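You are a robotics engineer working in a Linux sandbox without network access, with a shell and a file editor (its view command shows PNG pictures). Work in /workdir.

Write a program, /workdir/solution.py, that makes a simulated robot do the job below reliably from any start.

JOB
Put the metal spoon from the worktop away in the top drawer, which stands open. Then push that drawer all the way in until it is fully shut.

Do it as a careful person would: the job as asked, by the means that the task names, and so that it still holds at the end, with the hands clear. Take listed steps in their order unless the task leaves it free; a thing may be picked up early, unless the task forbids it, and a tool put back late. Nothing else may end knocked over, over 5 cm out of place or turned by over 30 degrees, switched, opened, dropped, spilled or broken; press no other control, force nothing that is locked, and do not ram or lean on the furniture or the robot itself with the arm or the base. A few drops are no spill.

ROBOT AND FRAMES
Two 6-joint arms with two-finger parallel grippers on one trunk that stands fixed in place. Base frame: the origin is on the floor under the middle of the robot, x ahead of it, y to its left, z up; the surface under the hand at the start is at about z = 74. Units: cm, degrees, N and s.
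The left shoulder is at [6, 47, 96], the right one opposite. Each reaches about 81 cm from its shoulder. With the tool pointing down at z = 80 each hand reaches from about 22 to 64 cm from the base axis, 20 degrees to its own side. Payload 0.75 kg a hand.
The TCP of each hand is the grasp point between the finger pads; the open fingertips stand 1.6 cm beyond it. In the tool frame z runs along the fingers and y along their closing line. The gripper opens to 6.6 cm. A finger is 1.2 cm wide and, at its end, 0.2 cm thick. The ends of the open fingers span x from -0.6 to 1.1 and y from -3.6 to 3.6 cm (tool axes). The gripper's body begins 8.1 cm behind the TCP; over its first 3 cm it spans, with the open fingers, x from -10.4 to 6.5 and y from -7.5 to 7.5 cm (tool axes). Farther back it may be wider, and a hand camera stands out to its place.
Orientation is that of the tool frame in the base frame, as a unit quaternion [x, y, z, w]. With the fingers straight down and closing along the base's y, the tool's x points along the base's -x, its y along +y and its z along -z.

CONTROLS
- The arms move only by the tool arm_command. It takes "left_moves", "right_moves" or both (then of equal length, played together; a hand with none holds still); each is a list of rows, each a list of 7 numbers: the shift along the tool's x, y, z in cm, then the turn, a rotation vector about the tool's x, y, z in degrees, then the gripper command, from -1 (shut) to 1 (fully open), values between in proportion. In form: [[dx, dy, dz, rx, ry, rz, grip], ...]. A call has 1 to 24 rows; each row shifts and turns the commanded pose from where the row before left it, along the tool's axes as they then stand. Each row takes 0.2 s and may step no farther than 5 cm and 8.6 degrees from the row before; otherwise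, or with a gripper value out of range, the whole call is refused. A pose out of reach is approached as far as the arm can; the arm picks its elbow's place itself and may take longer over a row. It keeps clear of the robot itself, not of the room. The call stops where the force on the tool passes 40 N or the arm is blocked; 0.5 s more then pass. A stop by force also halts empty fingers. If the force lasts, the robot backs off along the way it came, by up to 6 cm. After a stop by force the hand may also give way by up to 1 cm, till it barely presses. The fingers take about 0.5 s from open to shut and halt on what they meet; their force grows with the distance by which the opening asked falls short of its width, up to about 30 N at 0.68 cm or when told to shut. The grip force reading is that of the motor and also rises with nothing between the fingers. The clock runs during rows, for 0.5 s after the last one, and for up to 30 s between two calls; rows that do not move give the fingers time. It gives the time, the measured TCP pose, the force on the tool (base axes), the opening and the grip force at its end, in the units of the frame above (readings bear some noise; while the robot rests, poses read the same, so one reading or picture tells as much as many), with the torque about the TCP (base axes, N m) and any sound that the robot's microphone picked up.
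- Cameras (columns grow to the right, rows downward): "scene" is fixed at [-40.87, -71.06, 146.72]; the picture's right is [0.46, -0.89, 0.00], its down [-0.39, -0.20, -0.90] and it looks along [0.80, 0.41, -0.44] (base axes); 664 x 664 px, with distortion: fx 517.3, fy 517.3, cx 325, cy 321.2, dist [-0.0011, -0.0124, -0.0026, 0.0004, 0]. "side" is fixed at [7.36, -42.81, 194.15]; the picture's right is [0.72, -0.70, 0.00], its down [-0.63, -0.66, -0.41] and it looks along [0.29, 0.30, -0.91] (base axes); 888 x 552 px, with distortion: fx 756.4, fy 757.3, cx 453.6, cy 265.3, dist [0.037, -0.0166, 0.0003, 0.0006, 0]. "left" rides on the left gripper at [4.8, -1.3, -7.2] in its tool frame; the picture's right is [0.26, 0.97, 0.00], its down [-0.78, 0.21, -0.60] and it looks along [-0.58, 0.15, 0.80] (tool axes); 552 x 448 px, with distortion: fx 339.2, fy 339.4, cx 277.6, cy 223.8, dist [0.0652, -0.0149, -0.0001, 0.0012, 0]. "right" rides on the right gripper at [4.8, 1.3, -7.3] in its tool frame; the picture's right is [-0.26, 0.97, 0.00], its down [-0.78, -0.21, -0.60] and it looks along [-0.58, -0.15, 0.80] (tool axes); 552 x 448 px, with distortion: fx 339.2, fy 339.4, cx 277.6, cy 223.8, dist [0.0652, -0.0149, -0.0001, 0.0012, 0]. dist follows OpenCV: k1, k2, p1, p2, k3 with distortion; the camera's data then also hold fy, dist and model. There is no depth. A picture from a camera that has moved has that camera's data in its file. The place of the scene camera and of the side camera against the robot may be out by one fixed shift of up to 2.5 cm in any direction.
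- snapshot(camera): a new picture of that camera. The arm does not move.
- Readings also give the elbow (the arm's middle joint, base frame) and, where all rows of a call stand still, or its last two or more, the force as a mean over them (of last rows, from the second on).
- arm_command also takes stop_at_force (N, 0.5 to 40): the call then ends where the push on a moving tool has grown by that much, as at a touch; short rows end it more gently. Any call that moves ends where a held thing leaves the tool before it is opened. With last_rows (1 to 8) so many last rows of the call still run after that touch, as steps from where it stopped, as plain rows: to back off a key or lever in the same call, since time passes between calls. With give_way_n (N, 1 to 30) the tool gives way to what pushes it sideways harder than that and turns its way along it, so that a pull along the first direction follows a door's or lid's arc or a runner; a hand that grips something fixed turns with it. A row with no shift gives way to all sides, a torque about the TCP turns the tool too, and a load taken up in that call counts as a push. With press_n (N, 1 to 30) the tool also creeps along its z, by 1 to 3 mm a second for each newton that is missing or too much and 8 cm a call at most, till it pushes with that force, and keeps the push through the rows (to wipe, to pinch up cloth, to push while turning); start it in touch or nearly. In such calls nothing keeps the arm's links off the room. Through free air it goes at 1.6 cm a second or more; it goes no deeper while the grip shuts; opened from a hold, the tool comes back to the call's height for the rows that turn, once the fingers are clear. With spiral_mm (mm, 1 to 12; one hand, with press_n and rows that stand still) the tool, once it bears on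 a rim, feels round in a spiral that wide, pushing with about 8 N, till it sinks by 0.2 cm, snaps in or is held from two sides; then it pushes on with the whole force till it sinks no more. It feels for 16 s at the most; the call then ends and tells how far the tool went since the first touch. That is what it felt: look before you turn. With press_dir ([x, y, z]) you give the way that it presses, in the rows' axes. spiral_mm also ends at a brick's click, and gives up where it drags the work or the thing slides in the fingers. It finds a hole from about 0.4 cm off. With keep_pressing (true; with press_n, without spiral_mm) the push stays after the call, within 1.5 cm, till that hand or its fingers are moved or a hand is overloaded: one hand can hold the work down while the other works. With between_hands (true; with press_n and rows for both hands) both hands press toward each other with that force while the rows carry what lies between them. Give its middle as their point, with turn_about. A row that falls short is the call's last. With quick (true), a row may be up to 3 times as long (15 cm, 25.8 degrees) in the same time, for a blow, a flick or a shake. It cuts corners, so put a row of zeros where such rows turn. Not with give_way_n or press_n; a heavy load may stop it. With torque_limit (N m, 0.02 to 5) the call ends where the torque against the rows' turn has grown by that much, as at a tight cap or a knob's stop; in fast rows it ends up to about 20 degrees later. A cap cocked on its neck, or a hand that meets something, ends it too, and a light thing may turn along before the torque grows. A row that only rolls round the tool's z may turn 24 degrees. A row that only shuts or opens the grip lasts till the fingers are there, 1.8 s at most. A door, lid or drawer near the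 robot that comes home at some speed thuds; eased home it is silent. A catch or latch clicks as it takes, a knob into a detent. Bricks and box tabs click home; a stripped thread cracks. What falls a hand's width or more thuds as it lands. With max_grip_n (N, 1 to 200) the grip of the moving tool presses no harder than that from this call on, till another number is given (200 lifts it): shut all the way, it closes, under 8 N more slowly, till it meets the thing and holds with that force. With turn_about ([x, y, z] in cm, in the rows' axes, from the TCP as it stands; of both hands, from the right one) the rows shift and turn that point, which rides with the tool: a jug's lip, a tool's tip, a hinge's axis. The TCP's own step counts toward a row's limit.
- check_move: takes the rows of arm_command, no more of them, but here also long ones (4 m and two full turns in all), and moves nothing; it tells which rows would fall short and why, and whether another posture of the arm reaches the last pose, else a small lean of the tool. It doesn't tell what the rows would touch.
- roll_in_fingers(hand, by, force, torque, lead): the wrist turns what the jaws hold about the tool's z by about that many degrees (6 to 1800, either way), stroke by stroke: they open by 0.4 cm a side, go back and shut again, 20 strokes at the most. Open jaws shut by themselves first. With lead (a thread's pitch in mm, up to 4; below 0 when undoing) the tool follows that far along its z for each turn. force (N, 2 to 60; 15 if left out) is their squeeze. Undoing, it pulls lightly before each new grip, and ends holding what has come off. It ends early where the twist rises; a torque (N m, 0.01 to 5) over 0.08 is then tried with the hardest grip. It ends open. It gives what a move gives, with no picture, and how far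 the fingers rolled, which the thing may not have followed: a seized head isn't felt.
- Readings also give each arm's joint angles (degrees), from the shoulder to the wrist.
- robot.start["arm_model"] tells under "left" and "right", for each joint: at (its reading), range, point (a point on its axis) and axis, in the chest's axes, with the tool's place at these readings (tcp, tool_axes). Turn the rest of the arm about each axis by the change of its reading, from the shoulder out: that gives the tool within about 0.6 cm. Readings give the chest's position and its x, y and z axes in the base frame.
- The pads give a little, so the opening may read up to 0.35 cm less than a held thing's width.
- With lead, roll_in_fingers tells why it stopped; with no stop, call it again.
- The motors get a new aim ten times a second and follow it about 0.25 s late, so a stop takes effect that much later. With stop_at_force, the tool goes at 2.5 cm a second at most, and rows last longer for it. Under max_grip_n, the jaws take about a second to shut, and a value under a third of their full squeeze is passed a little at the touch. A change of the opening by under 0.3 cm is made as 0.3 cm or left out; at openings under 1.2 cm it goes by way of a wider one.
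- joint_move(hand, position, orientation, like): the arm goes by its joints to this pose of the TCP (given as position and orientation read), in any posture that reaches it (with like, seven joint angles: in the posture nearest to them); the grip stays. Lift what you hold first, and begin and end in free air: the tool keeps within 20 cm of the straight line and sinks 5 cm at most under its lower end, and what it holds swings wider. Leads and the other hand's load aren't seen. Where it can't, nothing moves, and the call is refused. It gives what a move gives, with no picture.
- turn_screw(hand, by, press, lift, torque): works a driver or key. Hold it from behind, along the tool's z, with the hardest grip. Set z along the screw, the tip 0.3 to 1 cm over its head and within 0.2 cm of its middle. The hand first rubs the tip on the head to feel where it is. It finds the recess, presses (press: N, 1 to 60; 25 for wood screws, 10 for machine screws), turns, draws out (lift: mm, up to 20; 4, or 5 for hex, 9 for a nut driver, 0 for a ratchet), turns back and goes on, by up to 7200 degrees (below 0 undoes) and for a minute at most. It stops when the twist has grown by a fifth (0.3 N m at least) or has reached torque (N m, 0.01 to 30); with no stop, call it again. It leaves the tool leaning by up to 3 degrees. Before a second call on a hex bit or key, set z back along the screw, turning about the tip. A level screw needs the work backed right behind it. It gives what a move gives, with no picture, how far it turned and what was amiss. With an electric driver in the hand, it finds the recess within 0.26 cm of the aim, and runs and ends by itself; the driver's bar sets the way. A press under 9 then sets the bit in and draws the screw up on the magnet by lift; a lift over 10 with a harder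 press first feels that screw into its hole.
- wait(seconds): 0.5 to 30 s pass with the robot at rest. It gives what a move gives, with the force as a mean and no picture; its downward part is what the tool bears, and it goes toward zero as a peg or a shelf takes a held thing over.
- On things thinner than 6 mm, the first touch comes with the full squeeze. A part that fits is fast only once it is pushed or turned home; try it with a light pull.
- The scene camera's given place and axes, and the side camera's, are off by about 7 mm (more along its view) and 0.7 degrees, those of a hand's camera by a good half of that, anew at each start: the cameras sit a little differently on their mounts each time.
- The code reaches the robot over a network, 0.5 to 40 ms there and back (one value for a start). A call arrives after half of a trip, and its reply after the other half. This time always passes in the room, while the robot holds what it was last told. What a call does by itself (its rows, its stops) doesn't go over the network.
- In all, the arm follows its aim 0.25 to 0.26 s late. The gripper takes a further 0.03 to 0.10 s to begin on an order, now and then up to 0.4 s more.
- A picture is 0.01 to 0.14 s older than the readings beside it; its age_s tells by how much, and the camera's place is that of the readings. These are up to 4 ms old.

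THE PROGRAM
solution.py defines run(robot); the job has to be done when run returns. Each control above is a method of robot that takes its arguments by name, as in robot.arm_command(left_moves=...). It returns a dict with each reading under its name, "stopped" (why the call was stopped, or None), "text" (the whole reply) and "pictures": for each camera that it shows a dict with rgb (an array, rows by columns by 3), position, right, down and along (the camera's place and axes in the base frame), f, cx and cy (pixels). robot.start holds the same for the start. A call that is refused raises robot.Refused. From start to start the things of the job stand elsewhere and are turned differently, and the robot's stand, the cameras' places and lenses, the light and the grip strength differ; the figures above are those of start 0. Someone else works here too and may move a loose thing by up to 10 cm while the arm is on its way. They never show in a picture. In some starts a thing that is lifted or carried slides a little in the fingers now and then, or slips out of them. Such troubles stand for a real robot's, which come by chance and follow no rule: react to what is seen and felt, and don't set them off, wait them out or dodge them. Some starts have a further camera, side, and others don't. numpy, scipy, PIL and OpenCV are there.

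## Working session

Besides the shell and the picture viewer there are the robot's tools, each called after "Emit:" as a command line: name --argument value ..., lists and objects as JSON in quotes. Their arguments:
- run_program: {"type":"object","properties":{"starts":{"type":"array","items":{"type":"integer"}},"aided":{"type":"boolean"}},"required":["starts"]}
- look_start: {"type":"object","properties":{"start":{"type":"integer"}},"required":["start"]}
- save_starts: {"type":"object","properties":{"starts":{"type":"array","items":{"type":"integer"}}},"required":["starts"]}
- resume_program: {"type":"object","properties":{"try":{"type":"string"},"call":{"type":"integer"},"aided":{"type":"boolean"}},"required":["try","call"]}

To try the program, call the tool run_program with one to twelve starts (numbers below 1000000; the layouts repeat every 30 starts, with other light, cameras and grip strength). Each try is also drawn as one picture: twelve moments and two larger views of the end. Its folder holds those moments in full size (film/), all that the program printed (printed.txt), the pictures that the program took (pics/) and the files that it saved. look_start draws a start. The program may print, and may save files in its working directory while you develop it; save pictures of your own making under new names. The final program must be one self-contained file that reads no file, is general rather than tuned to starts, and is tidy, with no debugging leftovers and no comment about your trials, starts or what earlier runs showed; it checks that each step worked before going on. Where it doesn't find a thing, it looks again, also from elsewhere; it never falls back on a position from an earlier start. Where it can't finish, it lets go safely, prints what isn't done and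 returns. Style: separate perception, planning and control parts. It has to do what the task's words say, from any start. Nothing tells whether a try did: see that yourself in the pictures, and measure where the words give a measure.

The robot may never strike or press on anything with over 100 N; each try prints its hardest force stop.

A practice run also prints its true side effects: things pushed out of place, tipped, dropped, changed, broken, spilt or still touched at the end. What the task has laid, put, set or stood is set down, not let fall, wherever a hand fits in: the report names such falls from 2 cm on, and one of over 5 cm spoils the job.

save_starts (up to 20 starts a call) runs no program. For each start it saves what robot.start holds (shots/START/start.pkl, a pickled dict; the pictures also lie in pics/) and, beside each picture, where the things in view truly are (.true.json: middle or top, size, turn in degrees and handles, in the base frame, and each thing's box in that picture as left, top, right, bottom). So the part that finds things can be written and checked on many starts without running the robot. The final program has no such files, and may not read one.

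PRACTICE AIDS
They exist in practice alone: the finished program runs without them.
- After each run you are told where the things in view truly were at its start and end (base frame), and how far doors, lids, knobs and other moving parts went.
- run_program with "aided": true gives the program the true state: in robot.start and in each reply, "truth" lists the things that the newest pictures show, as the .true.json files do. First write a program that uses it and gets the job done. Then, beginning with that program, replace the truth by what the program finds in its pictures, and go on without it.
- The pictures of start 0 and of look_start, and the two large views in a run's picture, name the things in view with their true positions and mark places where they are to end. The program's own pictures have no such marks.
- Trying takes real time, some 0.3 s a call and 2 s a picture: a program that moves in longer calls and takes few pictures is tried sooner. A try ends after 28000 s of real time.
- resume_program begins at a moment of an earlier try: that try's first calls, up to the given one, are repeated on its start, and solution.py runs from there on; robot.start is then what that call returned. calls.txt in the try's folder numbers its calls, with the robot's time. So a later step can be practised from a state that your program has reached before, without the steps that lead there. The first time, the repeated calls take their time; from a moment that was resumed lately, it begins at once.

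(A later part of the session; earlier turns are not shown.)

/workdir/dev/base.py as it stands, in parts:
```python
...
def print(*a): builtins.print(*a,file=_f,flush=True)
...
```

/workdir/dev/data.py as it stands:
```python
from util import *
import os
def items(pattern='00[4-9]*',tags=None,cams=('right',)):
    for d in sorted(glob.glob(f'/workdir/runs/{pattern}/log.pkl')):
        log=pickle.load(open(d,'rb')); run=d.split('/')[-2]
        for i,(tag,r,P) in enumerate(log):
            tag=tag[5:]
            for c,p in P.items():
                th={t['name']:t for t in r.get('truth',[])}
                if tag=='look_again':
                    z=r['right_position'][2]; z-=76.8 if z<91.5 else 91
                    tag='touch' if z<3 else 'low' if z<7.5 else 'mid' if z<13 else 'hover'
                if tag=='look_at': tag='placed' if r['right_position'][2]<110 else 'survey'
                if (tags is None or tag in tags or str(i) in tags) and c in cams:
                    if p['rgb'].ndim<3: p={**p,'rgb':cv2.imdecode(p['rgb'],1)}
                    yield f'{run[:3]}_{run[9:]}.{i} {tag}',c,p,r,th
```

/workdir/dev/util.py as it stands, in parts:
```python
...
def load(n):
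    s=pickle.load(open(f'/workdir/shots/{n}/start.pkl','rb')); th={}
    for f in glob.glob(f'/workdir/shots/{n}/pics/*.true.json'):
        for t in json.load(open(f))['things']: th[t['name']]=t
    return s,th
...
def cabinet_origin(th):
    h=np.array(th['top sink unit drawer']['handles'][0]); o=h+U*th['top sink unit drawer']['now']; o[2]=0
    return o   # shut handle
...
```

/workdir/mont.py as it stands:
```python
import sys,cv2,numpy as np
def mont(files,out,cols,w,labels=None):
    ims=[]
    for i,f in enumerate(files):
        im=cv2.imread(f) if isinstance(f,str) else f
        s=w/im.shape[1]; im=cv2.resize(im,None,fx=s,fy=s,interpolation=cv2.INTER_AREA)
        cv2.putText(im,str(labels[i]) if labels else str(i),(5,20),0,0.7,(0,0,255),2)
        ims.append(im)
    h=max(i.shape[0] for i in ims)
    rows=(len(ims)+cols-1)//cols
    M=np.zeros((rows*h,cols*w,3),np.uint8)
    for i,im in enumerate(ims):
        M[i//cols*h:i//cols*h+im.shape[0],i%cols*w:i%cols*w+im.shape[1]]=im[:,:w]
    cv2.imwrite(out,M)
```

Emit:
run_program --starts '[3000,3001,3002,3003,3004,3005,3006,3007,3008,3009,3010,3011]' --aided false

```text
start 3000: the program ran to its end; ended at 97 s after 50 calls; force stops 0; side effects: none; picture: runs/013_start3000/film.png
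truly, at the start (base frame, cm): spoon middle [49.6, -40.2, 91.9], turned 140.0 degrees; top sink unit drawer inside top [58.4, -15.3, 76.8], turned -135.0 degrees; top sink unit drawer middle [53.7, -10.6, 78.7], slid to 32.0 (shut 0.0, open 47.5)
truly, at the end (base frame, cm): spoon middle [65.2, -36.2, 77.7], turned 48.0 degrees; top sink unit drawer middle [76.3, -33.3, 78.7], slid to -0.0 (shut 0.0, open 47.5)
truly, parts that move: top sink unit drawer slides from 0 (shut) to 475 (open) mm: 320 at the start, 0 to 323.7 on the way, -0 at the end; second sink unit drawer slides from 0 (shut) to 475 (open) mm: 0 at the start, 0 to 0 on the way, 0 at the end; third sink unit drawer slides from 0 (shut) to 475 (open) mm: 0 at the start, 0 to 0 on the way, 0 at the end
The spoon lies in the top drawer, and the drawer is shut.

start 3001: the program ran to its end; ended at 103 s after 51 calls; force stops 0; side effects: none; picture: runs/013_start3001/film.png
truly, at the start (base frame, cm): spoon middle [48.6, -36.1, 91.9], turned -168.0 degrees; top sink unit drawer inside top [61.9, -11.8, 76.8], turned -135.0 degrees; top sink unit drawer middle [57.2, -7.1, 78.7], slid to 32.0 (shut 0.0, open 47.5)
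truly, at the end (base frame, cm): spoon middle [67.7, -33.8, 77.7], turned 44.0 degrees; top sink unit drawer middle [79.9, -29.7, 78.7], slid to -0.0 (shut 0.0, open 47.5)
truly, parts that move: top sink unit drawer slides from 0 (shut) to 475 (open) mm: 320 at the start, 0 to 320 on the way, -0 at the end; second sink unit drawer slides from 0 (shut) to 475 (open) mm: 0 at the start, 0 to 0 on the way, 0 at the end; third sink unit drawer slides from 0 (shut) to 475 (open) mm: 0 at the start, 0 to 0 on the way, 0 at the end
The spoon lies in the top drawer, and the drawer is shut.

start 3002: the program ran to its end; ended at 97 s after 51 calls; force stops 0; side effects: none; picture: runs/013_start3002/film.png
truly, at the start (base frame, cm): spoon middle [41.0, -49.2, 91.9], turned 123.0 degrees; top sink unit drawer inside top [58.4, -15.3, 76.8], turned -135.0 degrees; top sink unit drawer middle [53.7, -10.6, 78.7], slid to 32.0 (shut 0.0, open 47.5)
truly, at the end (base frame, cm): spoon middle [65.6, -36.2, 77.7], turned 45.0 degrees; top sink unit drawer middle [76.3, -33.3, 78.7], slid to -0.0 (shut 0.0, open 47.5)
truly, parts that move: top sink unit drawer slides from 0 (shut) to 475 (open) mm: 320 at the start, -0 to 320 on the way, -0 at the end; tap spout turns from 0 (shut) to 60 (open) degrees: 0 at the start, 0 to 0 on the way, 0 at the end; second sink unit drawer slides from 0 (shut) to 475 (open) mm: 0 at the start, 0 to 0 on the way, 0 at the end; third sink unit drawer slides from 0 (shut) to 475 (open) mm: 0 at the start, 0 to 0 on the way, 0 at the end
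The spoon lies in the top drawer, and the drawer is shut.

start 3003: the program ran to its end; ended at 101 s after 51 calls; force stops 0; side effects: none; picture: runs/013_start3003/film.png
truly, at the start (base frame, cm): spoon middle [52.2, -36.3, 91.9], turned -133.0 degrees; top sink unit drawer inside top [58.4, -15.3, 76.8], turned -135.0 degrees; top sink unit drawer middle [53.7, -10.6, 78.7], slid to 32.0 (shut 0.0, open 47.5); tub of dish soap paste middle [64.6, -49.0, 92.7], turned -135.0 degrees
truly, at the end (base frame, cm): spoon middle [67.2, -35.5, 77.7], turned 48.0 degrees; top sink unit drawer middle [76.3, -33.3, 78.7], slid to -0.0 (shut 0.0, open 47.5)
truly, parts that move: top sink unit drawer slides from 0 (shut) to 475 (open) mm: 320 at the start, -0 to 320 on the way, -0 at the end; second sink unit drawer slides from 0 (shut) to 475 (open) mm: 0 at the start, 0 to 0 on the way, 0 at the end; third sink unit drawer slides from 0 (shut) to 475 (open) mm: 0 at the start, 0 to 0 on the way, 0 at the end
The spoon lies in the top drawer, and the drawer is shut.

start 3004: the program ran to its end; ended at 107 s after 62 calls; force stops 0; side effects: none; picture: runs/013_start3004/film.png
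truly, at the start (base frame, cm): spoon middle [42.7, -46.5, 91.9], turned 10.0 degrees; top sink unit drawer inside top [58.4, -15.3, 76.8], turned -135.0 degrees; top sink unit drawer middle [53.7, -10.6, 78.7], slid to 32.0 (shut 0.0, open 47.5); tub of dish soap paste middle [62.7, -47.2, 92.7], turned -135.0 degrees
truly, at the end (base frame, cm): spoon middle [65.4, -35.7, 77.7], turned 46.0 degrees; top sink unit drawer middle [76.3, -33.3, 78.7], slid to -0.0 (shut 0.0, open 47.5)
truly, parts that move: top sink unit drawer slides from 0 (shut) to 475 (open) mm: 320 at the start, 0 to 320 on the way, -0 at the end; second sink unit drawer slides from 0 (shut) to 475 (open) mm: 0 at the start, 0 to 0 on the way, 0 at the end; third sink unit drawer slides from 0 (shut) to 475 (open) mm: 0 at the start, 0 to 0 on the way, 0 at the end
The spoon lies in the top drawer, and the drawer is shut.

start 3005: the program ran to its end; ended at 100 s after 53 calls; force stops 0; side effects: none; picture: runs/013_start3005/film.png
truly, at the start (base frame, cm): spoon middle [48.7, -48.6, 91.9], turned 6.0 degrees; top sink unit drawer inside top [58.4, -15.3, 76.8], turned -135.0 degrees; top sink unit drawer middle [53.7, -10.6, 78.7], slid to 32.0 (shut 0.0, open 47.5); tub of dish soap paste middle [64.6, -54.2, 92.7], turned -135.0 degrees
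truly, at the end (base frame, cm): spoon middle [65.2, -35.2, 77.7], turned 44.0 degrees; top sink unit drawer middle [76.3, -33.3, 78.7], slid to -0.0 (shut 0.0, open 47.5)
truly, parts that move: top sink unit drawer slides from 0 (shut) to 475 (open) mm: 320 at the start, 0 to 320 on the way, -0 at the end; second sink unit drawer slides from 0 (shut) to 475 (open) mm: 0 at the start, 0 to 0 on the way, 0 at the end; third sink unit drawer slides from 0 (shut) to 475 (open) mm: 0 at the start, 0 to 0 on the way, 0 at the end
The spoon lies in the top drawer, and the drawer is shut.

start 3006: the program ran to its end; ended at 107 s after 59 calls; force stops 0; side effects: none; picture: runs/013_start3006/film.png
truly, at the start (base frame, cm): spoon middle [49.6, -40.4, 91.9], turned -100.0 degrees; top sink unit drawer inside top [58.4, -15.3, 76.8], turned -135.0 degrees; top sink unit drawer middle [53.7, -10.6, 78.7], slid to 32.0 (shut 0.0, open 47.5); tub of dish soap paste middle [62.7, -56.1, 92.7], turned -135.0 degrees; oven glove middle [78.7, -24.8, 92.4], turned -130.0 degrees
truly, at the end (base frame, cm): spoon middle [66.9, -36.5, 77.7], turned 45.0 degrees; top sink unit drawer middle [76.3, -33.3, 78.7], slid to -0.0 (shut 0.0, open 47.5)
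truly, parts that move: top sink unit drawer slides from 0 (shut) to 475 (open) mm: 320 at the start, 0 to 320.4 on the way, -0 at the end; tap spout turns from 0 (shut) to 60 (open) degrees: 0 at the start, 0 to 0 on the way, 0 at the end; second sink unit drawer slides from 0 (shut) to 475 (open) mm: 0 at the start, 0 to 0 on the way, 0 at the end; third sink unit drawer slides from 0 (shut) to 475 (open) mm: 0 at the start, 0 to 0 on the way, 0 at the end
The spoon lies in the top drawer, and the drawer is shut.

start 3007: the program ran to its end; ended at 116 s after 61 calls; force stops 0; side effects: none; picture: runs/013_start3007/film.png
truly, at the start (base frame, cm): spoon middle [45.7, -46.0, 91.9], turned 140.0 degrees; top sink unit drawer inside top [58.4, -15.3, 76.8], turned -135.0 degrees; top sink unit drawer middle [53.7, -10.6, 78.7], slid to 32.0 (shut 0.0, open 47.5)
truly, at the end (base frame, cm): spoon middle [65.1, -36.0, 77.7], turned 42.0 degrees; top sink unit drawer middle [76.3, -33.3, 78.7], slid to -0.0 (shut 0.0, open 47.5)
truly, parts that move: top sink unit drawer slides from 0 (shut) to 475 (open) mm: 320 at the start, -0 to 320 on the way, -0 at the end; tap spout turns from 0 (shut) to 60 (open) degrees: 0 at the start, 0 to 0 on the way, 0 at the end; second sink unit drawer slides from 0 (shut) to 475 (open) mm: 0 at the start, 0 to 0 on the way, 0 at the end; third sink unit drawer slides from 0 (shut) to 475 (open) mm: 0 at the start, 0 to 0 on the way, 0 at the end
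The spoon lies in the top drawer, and the drawer is shut.

start 3008: the program ran to its end; ended at 98 s after 49 calls; force stops 0; side effects: none; picture: runs/013_start3008/film.png
truly, at the start (base frame, cm): spoon middle [49.8, -38.6, 91.9], turned 137.0 degrees; top sink unit drawer inside top [58.4, -15.3, 76.8], turned -135.0 degrees; top sink unit drawer middle [53.7, -10.6, 78.7], slid to 32.0 (shut 0.0, open 47.5); tap spout middle [44.4, -97.0, 118.2], turned to 0.0 degrees (shut 0.0, open 60.0)
truly, at the end (base frame, cm): spoon middle [65.9, -35.9, 77.7], turned 44.0 degrees; top sink unit drawer middle [76.3, -33.3, 78.7], slid to -0.0 (shut 0.0, open 47.5)
truly, parts that move: top sink unit drawer slides from 0 (shut) to 475 (open) mm: 320 at the start, -0 to 320 on the way, -0 at the end; tap spout turns from 0 (shut) to 60 (open) degrees: 0 at the start, 0 to 0 on the way, 0 at the end; second sink unit drawer slides from 0 (shut) to 475 (open) mm: 0 at the start, 0 to 0 on the way, 0 at the end; third sink unit drawer slides from 0 (shut) to 475 (open) mm: 0 at the start, 0 to 0 on the way, 0 at the end
The spoon lies in the top drawer, and the drawer is shut.

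start 3009: the program ran to its end; ended at 91 s after 48 calls; force stops 0; side effects: none; picture: runs/013_start3009/film.png
truly, at the start (base frame, cm): spoon middle [58.1, -33.5, 91.9], turned 96.0 degrees; top sink unit drawer inside top [61.9, -11.8, 76.8], turned -135.0 degrees; top sink unit drawer middle [57.2, -7.1, 78.7], slid to 32.0 (shut 0.0, open 47.5); tub of dish soap paste middle [67.0, -51.7, 92.7], turned -135.0 degrees
truly, at the end (base frame, cm): spoon middle [65.3, -34.8, 91.9], turned 101.0 degrees; top sink unit drawer inside top [61.9, -11.8, 76.8], turned -135.0 degrees; top sink unit drawer middle [57.2, -7.1, 78.7], slid to 32.0 (shut 0.0, open 47.5); tub of dish soap paste middle [67.0, -51.7, 92.7], turned -135.0 degrees; dish brush middle [92.6, -50.2, 93.0], turned -131.0 degrees; oven glove middle [82.2, -21.2, 92.4], turned -130.0 degrees
truly, parts that move: top sink unit drawer slides from 0 (shut) to 475 (open) mm: 320 at the start, 320 to 320 on the way, 320 at the end; second sink unit drawer slides from 0 (shut) to 475 (open) mm: 0 at the start, 0 to 0 on the way, 0 at the end
Not done: put the spoon in the top drawer and shut the top drawer (the spoon could not be brought to the drawer).

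start 3010: the program ran to its end; ended at 111 s after 63 calls; force stops 0; side effects: none; picture: runs/013_start3010/film.png
truly, at the start (base frame, cm): spoon middle [48.9, -46.7, 91.9], turned 61.0 degrees; top sink unit drawer inside top [58.4, -15.3, 76.8], turned -135.0 degrees; top sink unit drawer middle [53.7, -10.6, 78.7], slid to 32.0 (shut 0.0, open 47.5)
truly, at the end (base frame, cm): spoon middle [65.6, -35.9, 77.7], turned 46.0 degrees; top sink unit drawer middle [76.3, -33.3, 78.7], slid to -0.0 (shut 0.0, open 47.5)
truly, parts that move: top sink unit drawer slides from 0 (shut) to 475 (open) mm: 320 at the start, 0 to 320 on the way, -0 at the end; tap spout turns from 0 (shut) to 60 (open) degrees: 0 at the start, 0 to 0 on the way, 0 at the end; second sink unit drawer slides from 0 (shut) to 475 (open) mm: 0 at the start, 0 to 0 on the way, 0 at the end; third sink unit drawer slides from 0 (shut) to 475 (open) mm: 0 at the start, 0 to 0 on the way, 0 at the end
The spoon lies in the top drawer, and the drawer is shut.

start 3011: the program ran to its end; ended at 112 s after 60 calls; force stops 0; side effects: none; picture: runs/013_start3011/film.png
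truly, at the start (base frame, cm): spoon middle [55.4, -41.6, 91.9], turned 113.0 degrees; top sink unit drawer inside top [58.4, -15.3, 76.8], turned -135.0 degrees; top sink unit drawer middle [53.7, -10.6, 78.7], slid to 32.0 (shut 0.0, open 47.5)
truly, at the end (base frame, cm): spoon middle [65.6, -36.1, 77.7], turned 40.0 degrees; top sink unit drawer middle [76.3, -33.3, 78.7], slid to -0.0 (shut 0.0, open 47.5)
truly, parts that move: top sink unit drawer slides from 0 (shut) to 475 (open) mm: 320 at the start, 0 to 320 on the way, -0 at the end; second sink unit drawer slides from 0 (shut) to 475 (open) mm: 0 at the start, 0 to 0 on the way, 0 at the end; third sink unit drawer slides from 0 (shut) to 475 (open) mm: 0 at the start, 0 to 0 on the way, 0 at the end
The spoon lies in the top drawer, and the drawer is shut.
```

View /workdir/runs/013_start3009/film.png

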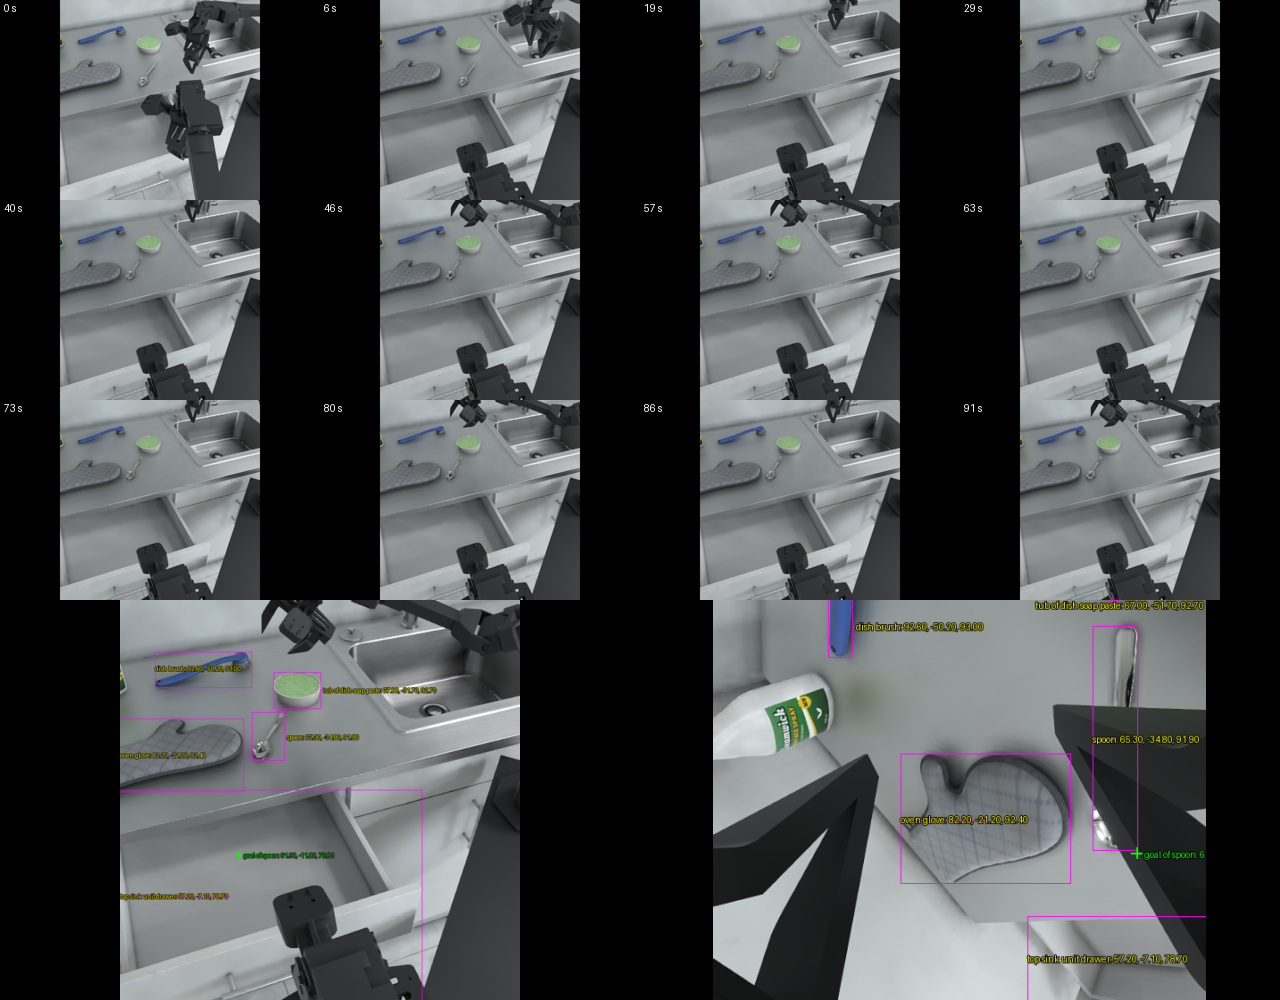

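```bash
cd /workdir/runs/013_start3009 && ls . pics && cut -c1-220 calls.txt && cat /workdir/dev/wrap.py && cat /workdir/dev/showrun.py
```

```text
.:
calls.txt
film
film.png
pics
printed.txt
solution.py

pics:
000_left.json
000_left.png
000_right.json
000_right.png
000_scene.json
000_scene.png
000_side.json
000_side.png
002_left.json
002_left.png
004_right.json
004_right.png
005_scene.json
005_scene.png
006_side.json
006_side.png
007_scene.json
007_scene.png
009_right.json
009_right.png
012_right.json
012_right.png
014_right.json
014_right.png
018_right.json
018_right.png
020_right.json
020_right.png
023_right.json
023_right.png
024_scene.json
024_scene.png
027_right.json
027_right.png
030_right.json
030_right.png
031_scene.json
031_scene.png
034_right.json
034_right.png
037_right.json
037_right.png
038_scene.json
038_scene.png
041_right.json
041_right.png
044_right.json
044_right.png
045_scene.json
045_scene.png
048_right.json
048_right.png
051_right.json
051_right.png
052_scene.json
052_scene.png
055_right.json
055_right.png
058_right.json
058_right.png
059_scene.json
059_scene.png
062_right.json
062_right.png
1 2.2 s arm_command
2 2.2 s snapshot
3 4.2 s arm_command
4 4.2 s snapshot
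5 4.2 s snapshot
6 4.2 s snapshot
7 5.5 s snapshot
8 9.5 s arm_command
9 9.5 s snapshot
10 11.8 s arm_command
11 11.8 s snapshot
12 14.2 s arm_command
13 14.2 s snapshot
14 15.8 s arm_command
15 18.8 s arm_command
16 18.8 s snapshot
17 23.4 s arm_command
18 23.4 s snapshot
19 28.4 s arm_command
20 28.4 s snapshot
21 29.0 s snapshot
22 34.2 s arm_command
23 34.3 s snapshot
24 39.5 s arm_command
25 39.5 s snapshot
26 40.2 s snapshot
27 45.5 s arm_command
28 45.5 s snapshot
29 50.6 s arm_command
30 50.6 s snapshot
31 51.3 s snapshot
32 56.6 s arm_command
33 56.6 s snapshot
34 61.9 s arm_command
35 61.9 s snapshot
36 62.6 s snapshot
37 68.2 s arm_command
38 68.2 s snapshot
39 73.4 s arm_command
40 73.5 s snapshot
41 74.1 s snapshot
42 79.6 s arm_command
43 79.6 s snapshot
44 84.8 s arm_command
45 84.8 s snapshot
46 85.5 s snapshot
47 90.7 s arm_command
48 90.7 s snapshot


# ---- dev logging
import pickle as _pk, sys as _sys, time as _time
np.set_printoptions(precision=2, suppress=True, linewidth=220)
_f=open('trace.txt','w'); _log=[]; _T={}
def _pr(*a): print(*a,file=_f,flush=True)
def _where():
    f=_sys._getframe(2); n=[]
    while f:
        if isinstance(f.f_locals.get('self'),(Job,Arm)) and f.f_code.co_name not in('_play','do','look','stroke','<genexpr>'): n.append(f.f_code.co_name)
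        f=f.f_back
    return '.'.join(n[::-1][-3:] if len(n)>3 else n[::-1]).replace('put_spoon_away.','')
class _Robot:
    def __init__(s,r): s.r=r; s.start={k:v for k,v in r.start.items() if k!='truth'}; s.Refused=r.Refused; s.last=r.start; s.see(r.start); s.keep('start',r.start['pictures'])
    def see(s,r):
        for t in r.get('truth',[]) or []: _T[t['name']]=t
    def keep(s,tag,P):
        P={c:{**p,'rgb':cv2.imencode('.png',p['rgb'])[1]} for c,p in P.items()}
        _log.append(('snap '+tag,{**{a:b for a,b in s.last.items() if a!='pictures'},'truth':list(_T.values())},P))
    def arm_command(s,**kw):
        l=s.last=s.r.arm_command(**kw); s.see(l); k='right_' if 'right_moves' in kw else 'left_'
        R=Rotation.from_quat(l[k+'orientation']).as_matrix(); d=_T.get('top sink unit drawer',{}); sp=_T.get('spoon',{})
        _pr(f"{_where():28s} t={l['clock']:.1f} p={l[k+'position']} h={bearing(-R[:,0]):.0f} ln={np.degrees(np.arccos(min(1,-R[2,2]))):.0f} F={np.round(l[k+'force'])} w={l[k+'gripper_width']} q7={l[k+'joint angles'][6]:.0f}",*([f"dr={d.get('now')} sp={sp.get('centre')},{sp.get('yaw')},{sp.get('tilt')}"] if _T else []),'STOP '+l['stopped'] if l['stopped'] else '',*[x for x in l['text'].split('\n') if ':' not in x or not x.startswith(('left','right','chest','clock'))])
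        return {k:v for k,v in l.items() if k!='truth'}
    def snapshot(s,camera):
        r=s.r.snapshot(camera=camera); s.see(r); s.keep(_where().split('.')[-1],r['pictures']); return {k:v for k,v in r.items() if k!='truth'}
    def __getattr__(s,k): return getattr(s.r,k)
def _traced(name,fmt):
    g=globals()[name]
    def h(*a,**k):
        r=g(*a,**k); _pr(f'    [{len(_log)-1}]',name,fmt(r,a)); return r
    globals()[name]=h
_traced('find_spoon',lambda r,a:r and f'{r.middle} {wrap(r.heading):.0f} score={r.score:.2f}')
_traced('find_unit',lambda r,a:f'{r.unit.origin} {r.unit.heading:.1f} {r.unit.opening} support={r.support:.0f} ratio={r.rival/r.support:.2f}')
_run=run
def run(robot):
    try: _run(_Robot(robot))
    finally: _pk.dump(_log,open('log.pkl','wb'))
from data import *
sel=sys.argv[2].split(',') if len(sys.argv)>2 and sys.argv[2]!='all' else None
ims=[];lab=[]
for name,c,p,r,th in items(sys.argv[1],sel,('right','left','scene','side')):
    ims.append(p['rgb'][...,::-1].copy()); lab.append(name[4:]+' '+c)
cols=int(sys.argv[3]) if len(sys.argv)>3 else 6
mont(ims,'/workdir/v/a.png',cols,min(552,1900//cols),lab)
```

```bash
cd /workdir && cat dev/data.py | head -60; python - <<'E'
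import cv2,numpy as np,glob
fs=sorted(glob.glob('runs/013_start3009/pics/0*.png'))
fs=[f for f in fs if 7<=int(f.split('/')[-1][:3])<=34]
ims=[]
for f in fs:
    im=cv2.imread(f); im=cv2.resize(im,(440,357)); cv2.putText(im,f.split('/')[-1],(5,20),0,0.6,(0,255,255),2); ims.append(im)
while len(ims)%4: ims.append(ims[0]*0)
cv2.imwrite('v/a.png',np.vstack([np.hstack(ims[i:i+4]) for i in range(0,len(ims),4)]))
E
```

```text
from util import *
import os
def items(pattern='00[4-9]*',tags=None,cams=('right',)):
    for d in sorted(glob.glob(f'/workdir/runs/{pattern}/log.pkl')):
        log=pickle.load(open(d,'rb')); run=d.split('/')[-2]
        for i,(tag,r,P) in enumerate(log):
            tag=tag[5:]
            for c,p in P.items():
                th={t['name']:t for t in r.get('truth',[])}
                if tag=='look_again':
                    z=r['right_position'][2]; z-=76.8 if z<91.5 else 91
                    tag='touch' if z<3 else 'low' if z<7.5 else 'mid' if z<13 else 'hover'
                if tag=='look_at': tag='placed' if r['right_position'][2]<110 else 'survey'
                if (tags is None or tag in tags or str(i) in tags) and c in cams:
                    if p['rgb'].ndim<3: p={**p,'rgb':cv2.imdecode(p['rgb'],1)}
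                    yield f'{run[:3]}_{run[9:]}.{i} {tag}',c,p,r,th
```

View /workdir/v/a.png

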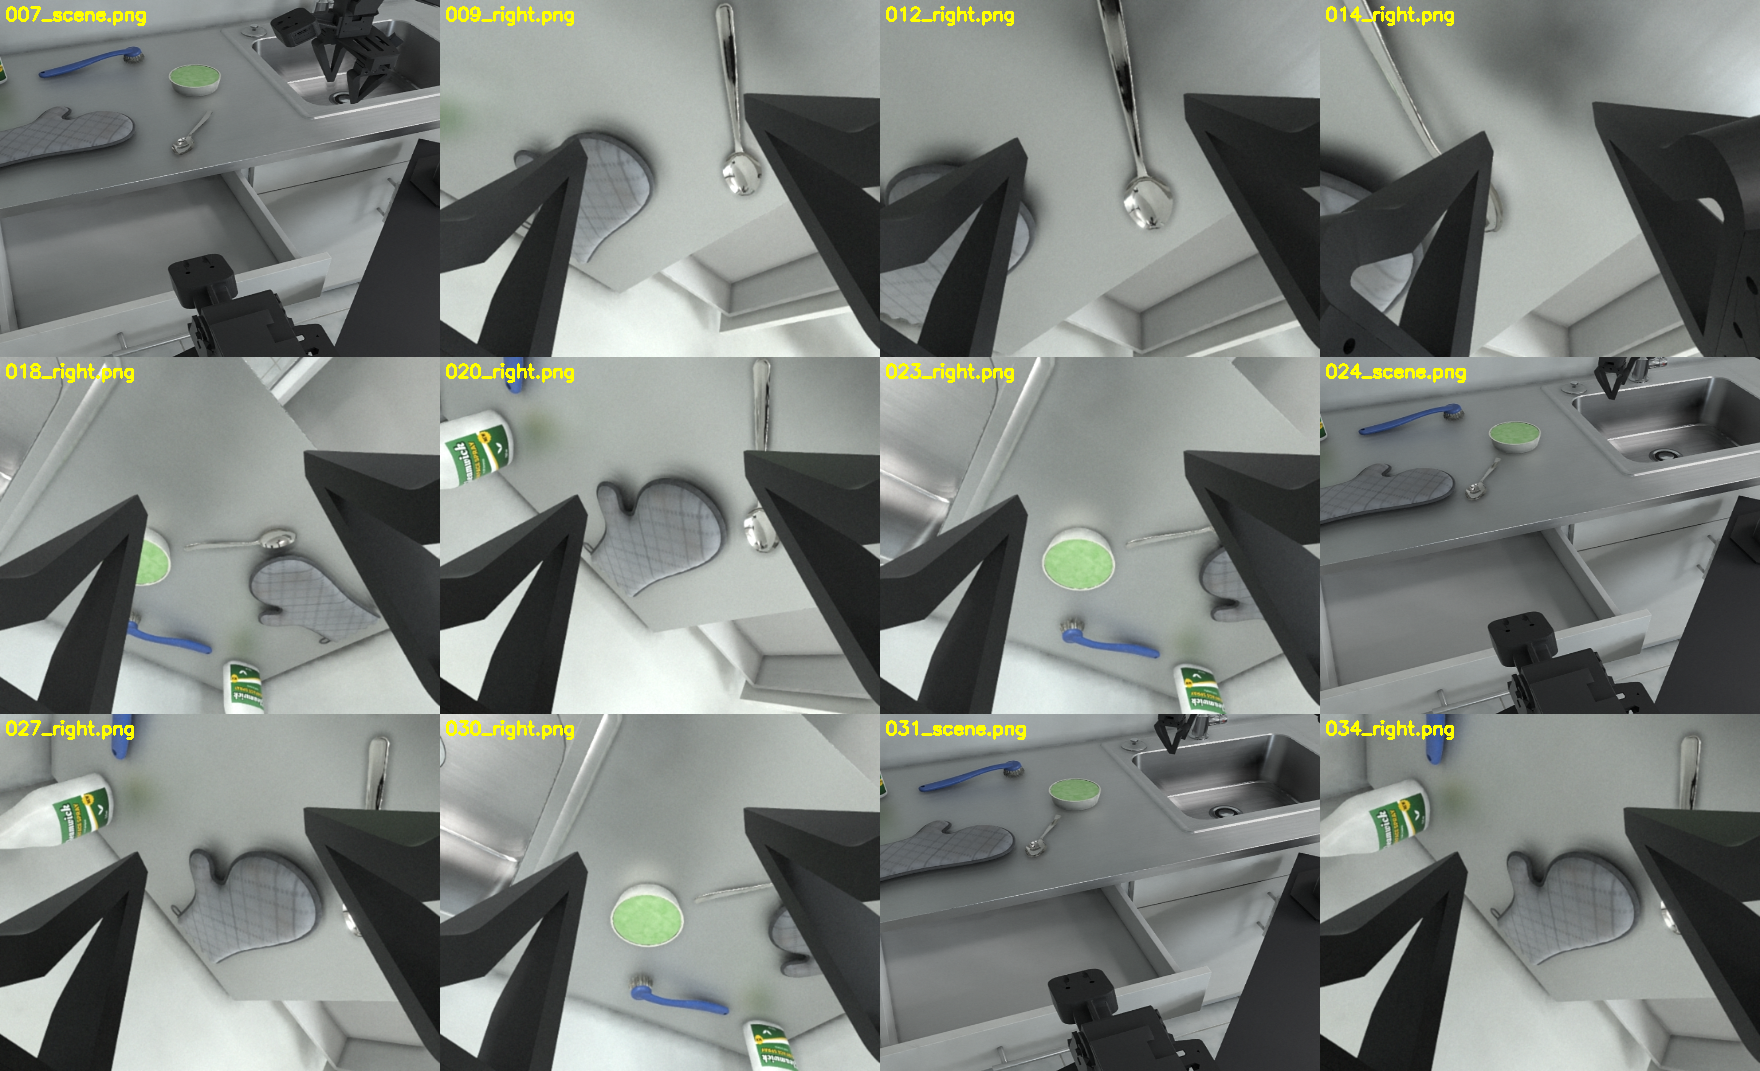

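```bash
cd /workdir && ls dev shots | head -80; cat dev/util.py | head -50; cat dev/x_slip.py; cat shots/9/pics/000_scene.true.json | head -c 1500; cat runs/013_start3009/pics/020_right.json
```

```text
dev:
base.py
data.py
dims.pkl
dims.py
e1.py
e2.py
grips.py
mod.py
shorts.py
showrun.py
src_008
t1.py
t10.py
t11.py
t12.py
t13.py
t14.py
t15.py
t2.py
t3.py
t4.py
t5.py
t6.py
t7.py
t8.py
t9.py
ts.py
tu.py
util.py
wrap.py
x_slip.py

shots:
0
1
10
11
12
13
14
15
16
17
18
19
2
20
21
22
23
24
25
26
27
28
29
3
4
5
6
7
8
9
import pickle,json,glob,cv2,numpy as np,sys
sys.path.insert(0,'/workdir')
from mont import mont
np.set_printoptions(precision=2, suppress=True, linewidth=200)
def load(n):
    s=pickle.load(open(f'/workdir/shots/{n}/start.pkl','rb')); th={}
    for f in glob.glob(f'/workdir/shots/{n}/pics/*.true.json'):
        for t in json.load(open(f))['things']: th[t['name']]=t
    return s,th
def proj(p,X):
    X=np.asarray(X,float); R=np.array([p['right'],p['down'],p['along']])
    c=(X-p['position'])@R.T; z=np.maximum(c[...,2],1e-3); x=c[...,0]/z; y=c[...,1]/z
    k1,k2,p1,p2,k3=p.get('dist',[0]*5); r=np.minimum(x*x+y*y,2); g=1+k1*r+k2*r*r+k3*r**3
    return np.stack([p['f']*(x*g+2*p1*x*y+p2*(r+2*x*x))+p['cx'],p.get('fy',p['f'])*(y*g+p1*(r+2*y*y)+2*p2*x*y)+p['cy']],-1)
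U=np.array([1,-1,0])/2**.5; V=np.array([1,1,0])/2**.5
def cabinet_origin(th):
    h=np.array(th['top sink unit drawer']['handles'][0]); o=h+U*th['top sink unit drawer']['now']; o[2]=0
    return o   # shut handle
def rect(p,o,z,ur,vr,res):
    u=np.arange(*ur,1/res); v=np.arange(*vr,1/res)[::-1]
    X=o+u[None,:,None]*U+v[:,None,None]*V+[0,0,z]
    m=proj(p,X).astype(np.float32)
    return cv2.remap(p['rgb'][...,::-1],m[...,0],m[...,1],cv2.INTER_CUBIC)

# ---- dev experiment: no side camera, one forced drop
_init=_Robot.__init__; _cmd=_Robot.arm_command
def _i(s,r):
    _init(s,r); s.start['pictures']={k:v for k,v in s.start['pictures'].items() if k!='side'}
    rng=np.random.default_rng(int(s.start['pictures']['scene']['rgb'].sum())); s.at=rng.uniform(0,1); s.done=False; s.way=None
def _c(s,**kw):
    if not s.done and 'lay_in_drawer.carry' in _where():
        p=np.array(s.last['right_position']); rows=kw['right_moves']
        f=_sys._getframe(2); n=len(f.f_locals['path'])-1
        if s.way is None: s.way=max(1,int(n*(0.7+0.5*s.at)))
        if s.way<=len(rows):
            s.done=True; k=s.way
            _pr('FORCED DROP')
            _cmd(s,right_moves=rows[:k]); l=_cmd(s,right_moves=[[0]*6+[-0.4]]*2+[[0]*6+[-1]]*3); l['stopped']='forced'; return l
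        s.way-=len(rows)
    return _cmd(s,**kw)
_Robot.__init__=_i; _Robot.arm_command=_c
{"time_s": 0.0, "things": [{"name": "spoon", "centre": [58.1, -33.5, 91.9], "size": [18.9, 3.9, 1.8], "yaw": 96.0, "tilt": 0, "foot_top_z": [91.0, 92.8], "handles": [[58.4, -36.1, 91.8]], "box": [490, 370, 585, 475]}, {"name": "top sink unit drawer inside", "top": [61.9, -11.8, 76.8], "size": [46.1, 48.6], "yaw": -135.0}, {"name": "top sink unit drawer", "centre": [57.2, -7.1, 78.7], "handles": [[39.9, 10.2, 80.5]], "moves": "slides", "axis": [-0.71, 0.71, 0.0], "now": 32.0, "shut_open": [0.0, 47.5], "box": [246, 81, 491, 449]}, {"name": "tub of dish soap paste", "centre": [67.0, -51.7, 92.7], "size": [11.4, 11.4, 3.4], "yaw": -135.0, "tilt": 0, "foot_top_z": [91.0, 94.4], "box": [631, 455, 674, 540]}]}{"position": [60.8, -47.57, 116.34], "right": [-0.8577, 0.0733, -0.5089], "down": [-0.2758, 0.7697, 0.5758], "along": [0.4339, 0.6342, -0.6399], "f": 339.2, "cx": 277.6, "cy": 223.8, "fy": 339.4, "dist": [0.0652, -0.0149, -0.0001, 0.0012, 0], "model": "radial", "age_s": 0.034}
```

```bash
cd /workdir && cat dev/mod.py; cat > dev/t20.py <<'E'
from util import *
import mod,importlib
import solution as S
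rows=[]
for n in range(30):
    s,th=load(n)
    if 'spoon' not in th: print(n,'no spoon in view'); continue
    sp=th['spoon']; o=cabinet_origin(th); sh=np.array(s['chest position'])+s['arm_model']['right']['point'][1]
    c=np.array(sp['centre']); 
    print(n,c,sp['yaw'],'u,v',np.round([(c-o)@U,(c-o)@V],1),'d',np.hypot(*(c-sh)[:2]).round(1),'sh',sh,'o',o,{k:np.round([(np.array(t['centre'])-o)@U,(np.array(t['centre'])-o)@V]) for k,t in th.items() if 'centre' in t and k!='spoon' and 'drawer' not in k})
E
cd dev && python t20.py
```

```text
import glob,types,os
os.environ['OMP_NUM_THREADS']='1'
S=types.ModuleType('S'); import sys; sys.modules['S']=S
exec(compile(''.join(open(f).read() for f in sorted(glob.glob('/workdir/src/*.py'))),'src','exec'),S.__dict__)
0 [ 49.6 -40.2  91.9] 140.0 u,v [ 10.5 -23.8] d 44.1 sh [  6.   -47.03  96.  ] o [ 59.03 -15.93   0.  ] {'plug': array([ 54., -49.])}
1 [ 48.6 -36.1  91.9] -168.0 u,v [  6.9 -26.6] d 44.0 sh [  6.   -47.    96.01] o [ 62.53 -12.43   0.  ] {}
2 [ 41.  -49.2  91.9] 123.0 u,v [ 10.8 -36.3] d 35.1 sh [  6.01 -46.99  96.01] o [ 59.03 -15.93   0.  ] {'tub of dish soap paste': array([ 27., -19.])}
3 [ 52.2 -36.3  91.9] -133.0 u,v [  9.6 -19.2] d 47.4 sh [  6.01 -46.98  95.99] o [ 59.03 -15.93   0.  ] {'tub of dish soap paste': array([ 27., -19.]), 'oven glove': array([20.,  8.])}
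4 [ 42.7 -46.5  91.9] 10.0 u,v [ 10.1 -33.2] d 36.7 sh [  6.   -46.99  96.  ] o [ 59.03 -15.93   0.  ] {'tub of dish soap paste': array([ 25., -20.])}
5 [ 48.7 -48.6  91.9] 6.0 u,v [ 15.8 -30.4] d 42.7 sh [  6.01 -46.98  95.99] o [ 59.03 -15.93   0.  ] {'tub of dish soap paste': array([ 31., -23.])}
6 [ 49.6 -40.4  91.9] -100.0 u,v [ 10.6 -24. ] d 44.1 sh [  6.02 -47.01  96.  ] o [ 59.03 -15.93   0.  ] {'tub of dish soap paste': array([ 31., -26.])}
7 [ 45.7 -46.   91.9] 140.0 u,v [ 11.8 -30.7] d 39.7 sh [  6.02 -47.02  95.99] o [ 59.03 -15.93   0.  ] {}
8 [ 49.8 -38.6  91.9] 137.0 u,v [  9.5 -22.6] d 44.6 sh [  5.99 -47.01  96.  ] o [ 59.03 -15.93   0.  ] {'tub of dish soap paste': array([ 31., -23.]), 'oven glove': array([20.,  8.])}
9 [ 58.1 -33.5  91.9] 96.0 u,v [ 11.8 -18. ] d 53.8 sh [  5.99 -47.    96.01] o [ 62.53 -12.43   0.  ] {'tub of dish soap paste': array([ 31., -25.])}
10 [ 48.9 -46.7  91.9] 61.0 u,v [ 14.6 -28.9] d 42.9 sh [  6.02 -46.99  96.  ] o [ 59.03 -15.93   0.  ] {}
11 [ 55.4 -41.6  91.9] 113.0 u,v [ 15.6 -20.7] d 49.7 sh [  6.01 -46.99  96.01] o [ 59.03 -15.93   0.  ] {'tub of dish soap paste': array([ 34., -19.])}
12 [ 40.5 -45.9  91.9] -60.0 u,v [  8.1 -34.3] d 34.5 sh [  6.01 -47.02  96.01] o [ 59.03 -15.93   0.  ] {'tub of dish soap paste': array([ 28., -19.])}
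13 [ 43.7 -49.4  91.9] -177.0 u,v [ 12.8 -34.5] d 37.8 sh [  5.98 -47.    96.01] o [ 59.03 -15.93   0.  ] {'tub of dish soap paste': array([ 31., -23.])}
14 [ 42.2 -37.3  91.9] 52.0 u,v [  3.2 -27. ] d 37.5 sh [  6.01 -46.99  95.99] o [ 59.03 -15.93   0.  ] {'tub of dish soap paste': array([ 27., -19.]), 'oven glove': array([20.,  8.])}
15 [ 52.  -36.3  91.9] -22.0 u,v [  9.4 -24.3] d 47.2 sh [  6.   -46.99  96.  ] o [ 62.53 -12.43   0.  ] {}
16 [ 54.8 -38.5  91.9] -114.0 u,v [ 13.  -23.9] d 49.5 sh [  6.01 -46.99  95.99] o [ 62.53 -12.43   0.  ] {'tub of dish soap paste': array([ 26., -19.])}
17 [ 50.6 -39.6  91.9] 40.0 u,v [ 10.8 -27.6] d 45.2 sh [  6. -47.  96.] o [ 62.53 -12.43   0.  ] {'tub of dish soap paste': array([ 24., -19.])}
18 [ 54.2 -43.9  91.9] -102.0 u,v [ 16.4 -28.1] d 48.3 sh [  6.02 -46.99  96.  ] o [ 62.53 -12.43   0.  ] {'tap spout': array([ 47., -68.]), 'tap lever': array([ 55., -74.])}
19 [ 33.2 -48.6  91.9] 35.0 u,v [  4.8 -41.4] d 27.2 sh [  6.01 -47.    95.99] o [ 59.03 -15.93   0.  ] {'tub of dish soap paste': array([ 31., -25.]), 'oven glove': array([20.,  8.])}
20 [ 46.8 -44.5  91.9] 17.0 u,v [ 11.6 -33.8] d 40.9 sh [  6.02 -47.    96.01] o [ 62.53 -12.43   0.  ] {}
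21 [ 53.9 -41.2  91.9] -82.0 u,v [ 14.2 -21.5] d 48.2 sh [  6.   -46.98  95.98] o [ 59.03 -15.93   0.  ] {'tap spout': array([ 47., -68.]), 'plug': array([ 54., -49.])}
22 [ 41.5 -47.2  91.9] -49.0 u,v [  9.7 -34.5] d 35.5 sh [  6.01 -47.02  96.  ] o [ 59.03 -15.93   0.  ] {}
23 [ 50.6 -44.6  91.9] 165.0 u,v [  9.4 -31.2] d 44.7 sh [  6.01 -46.98  95.98] o [ 66.03 -15.93   0.  ] {}
24 [ 50.2 -34.8  91.9] -91.0 u,v [  7.1 -24.5] d 45.8 sh [  6.01 -46.99  96.  ] o [ 62.53 -12.43   0.  ] {}
25 [ 51.  -38.8  91.9] 63.0 u,v [ 10.5 -21.8] d 45.7 sh [  6.01 -46.99  95.99] o [ 59.03 -15.93   0.  ] {'tub of dish soap paste': array([ 31., -27.])}
26 [ 50.6 -33.2  91.9] -79.0 u,v [  6.3 -18.2] d 46.7 sh [  5.99 -47.    96.  ] o [ 59.03 -15.93   0.  ] {}
27 [ 51.1 -44.2  91.9] -103.0 u,v [ 14.4 -25.6] d 45.2 sh [  5.98 -46.98  96.01] o [ 59.03 -15.93   0.  ] {}
28 [ 54.  -35.2  91.9] 121.0 u,v [ 10.1 -22.1] d 49.4 sh [  6.02 -46.99  95.99] o [ 62.53 -12.43   0.  ] {'tub of dish soap paste': array([ 35., -19.])}
29 [ 47.  -47.7  91.9] 6.0 u,v [  8.9 -30.9] d 41.0 sh [  6.01 -47.01  96.  ] o [ 62.53 -19.53   0.  ] {}
```

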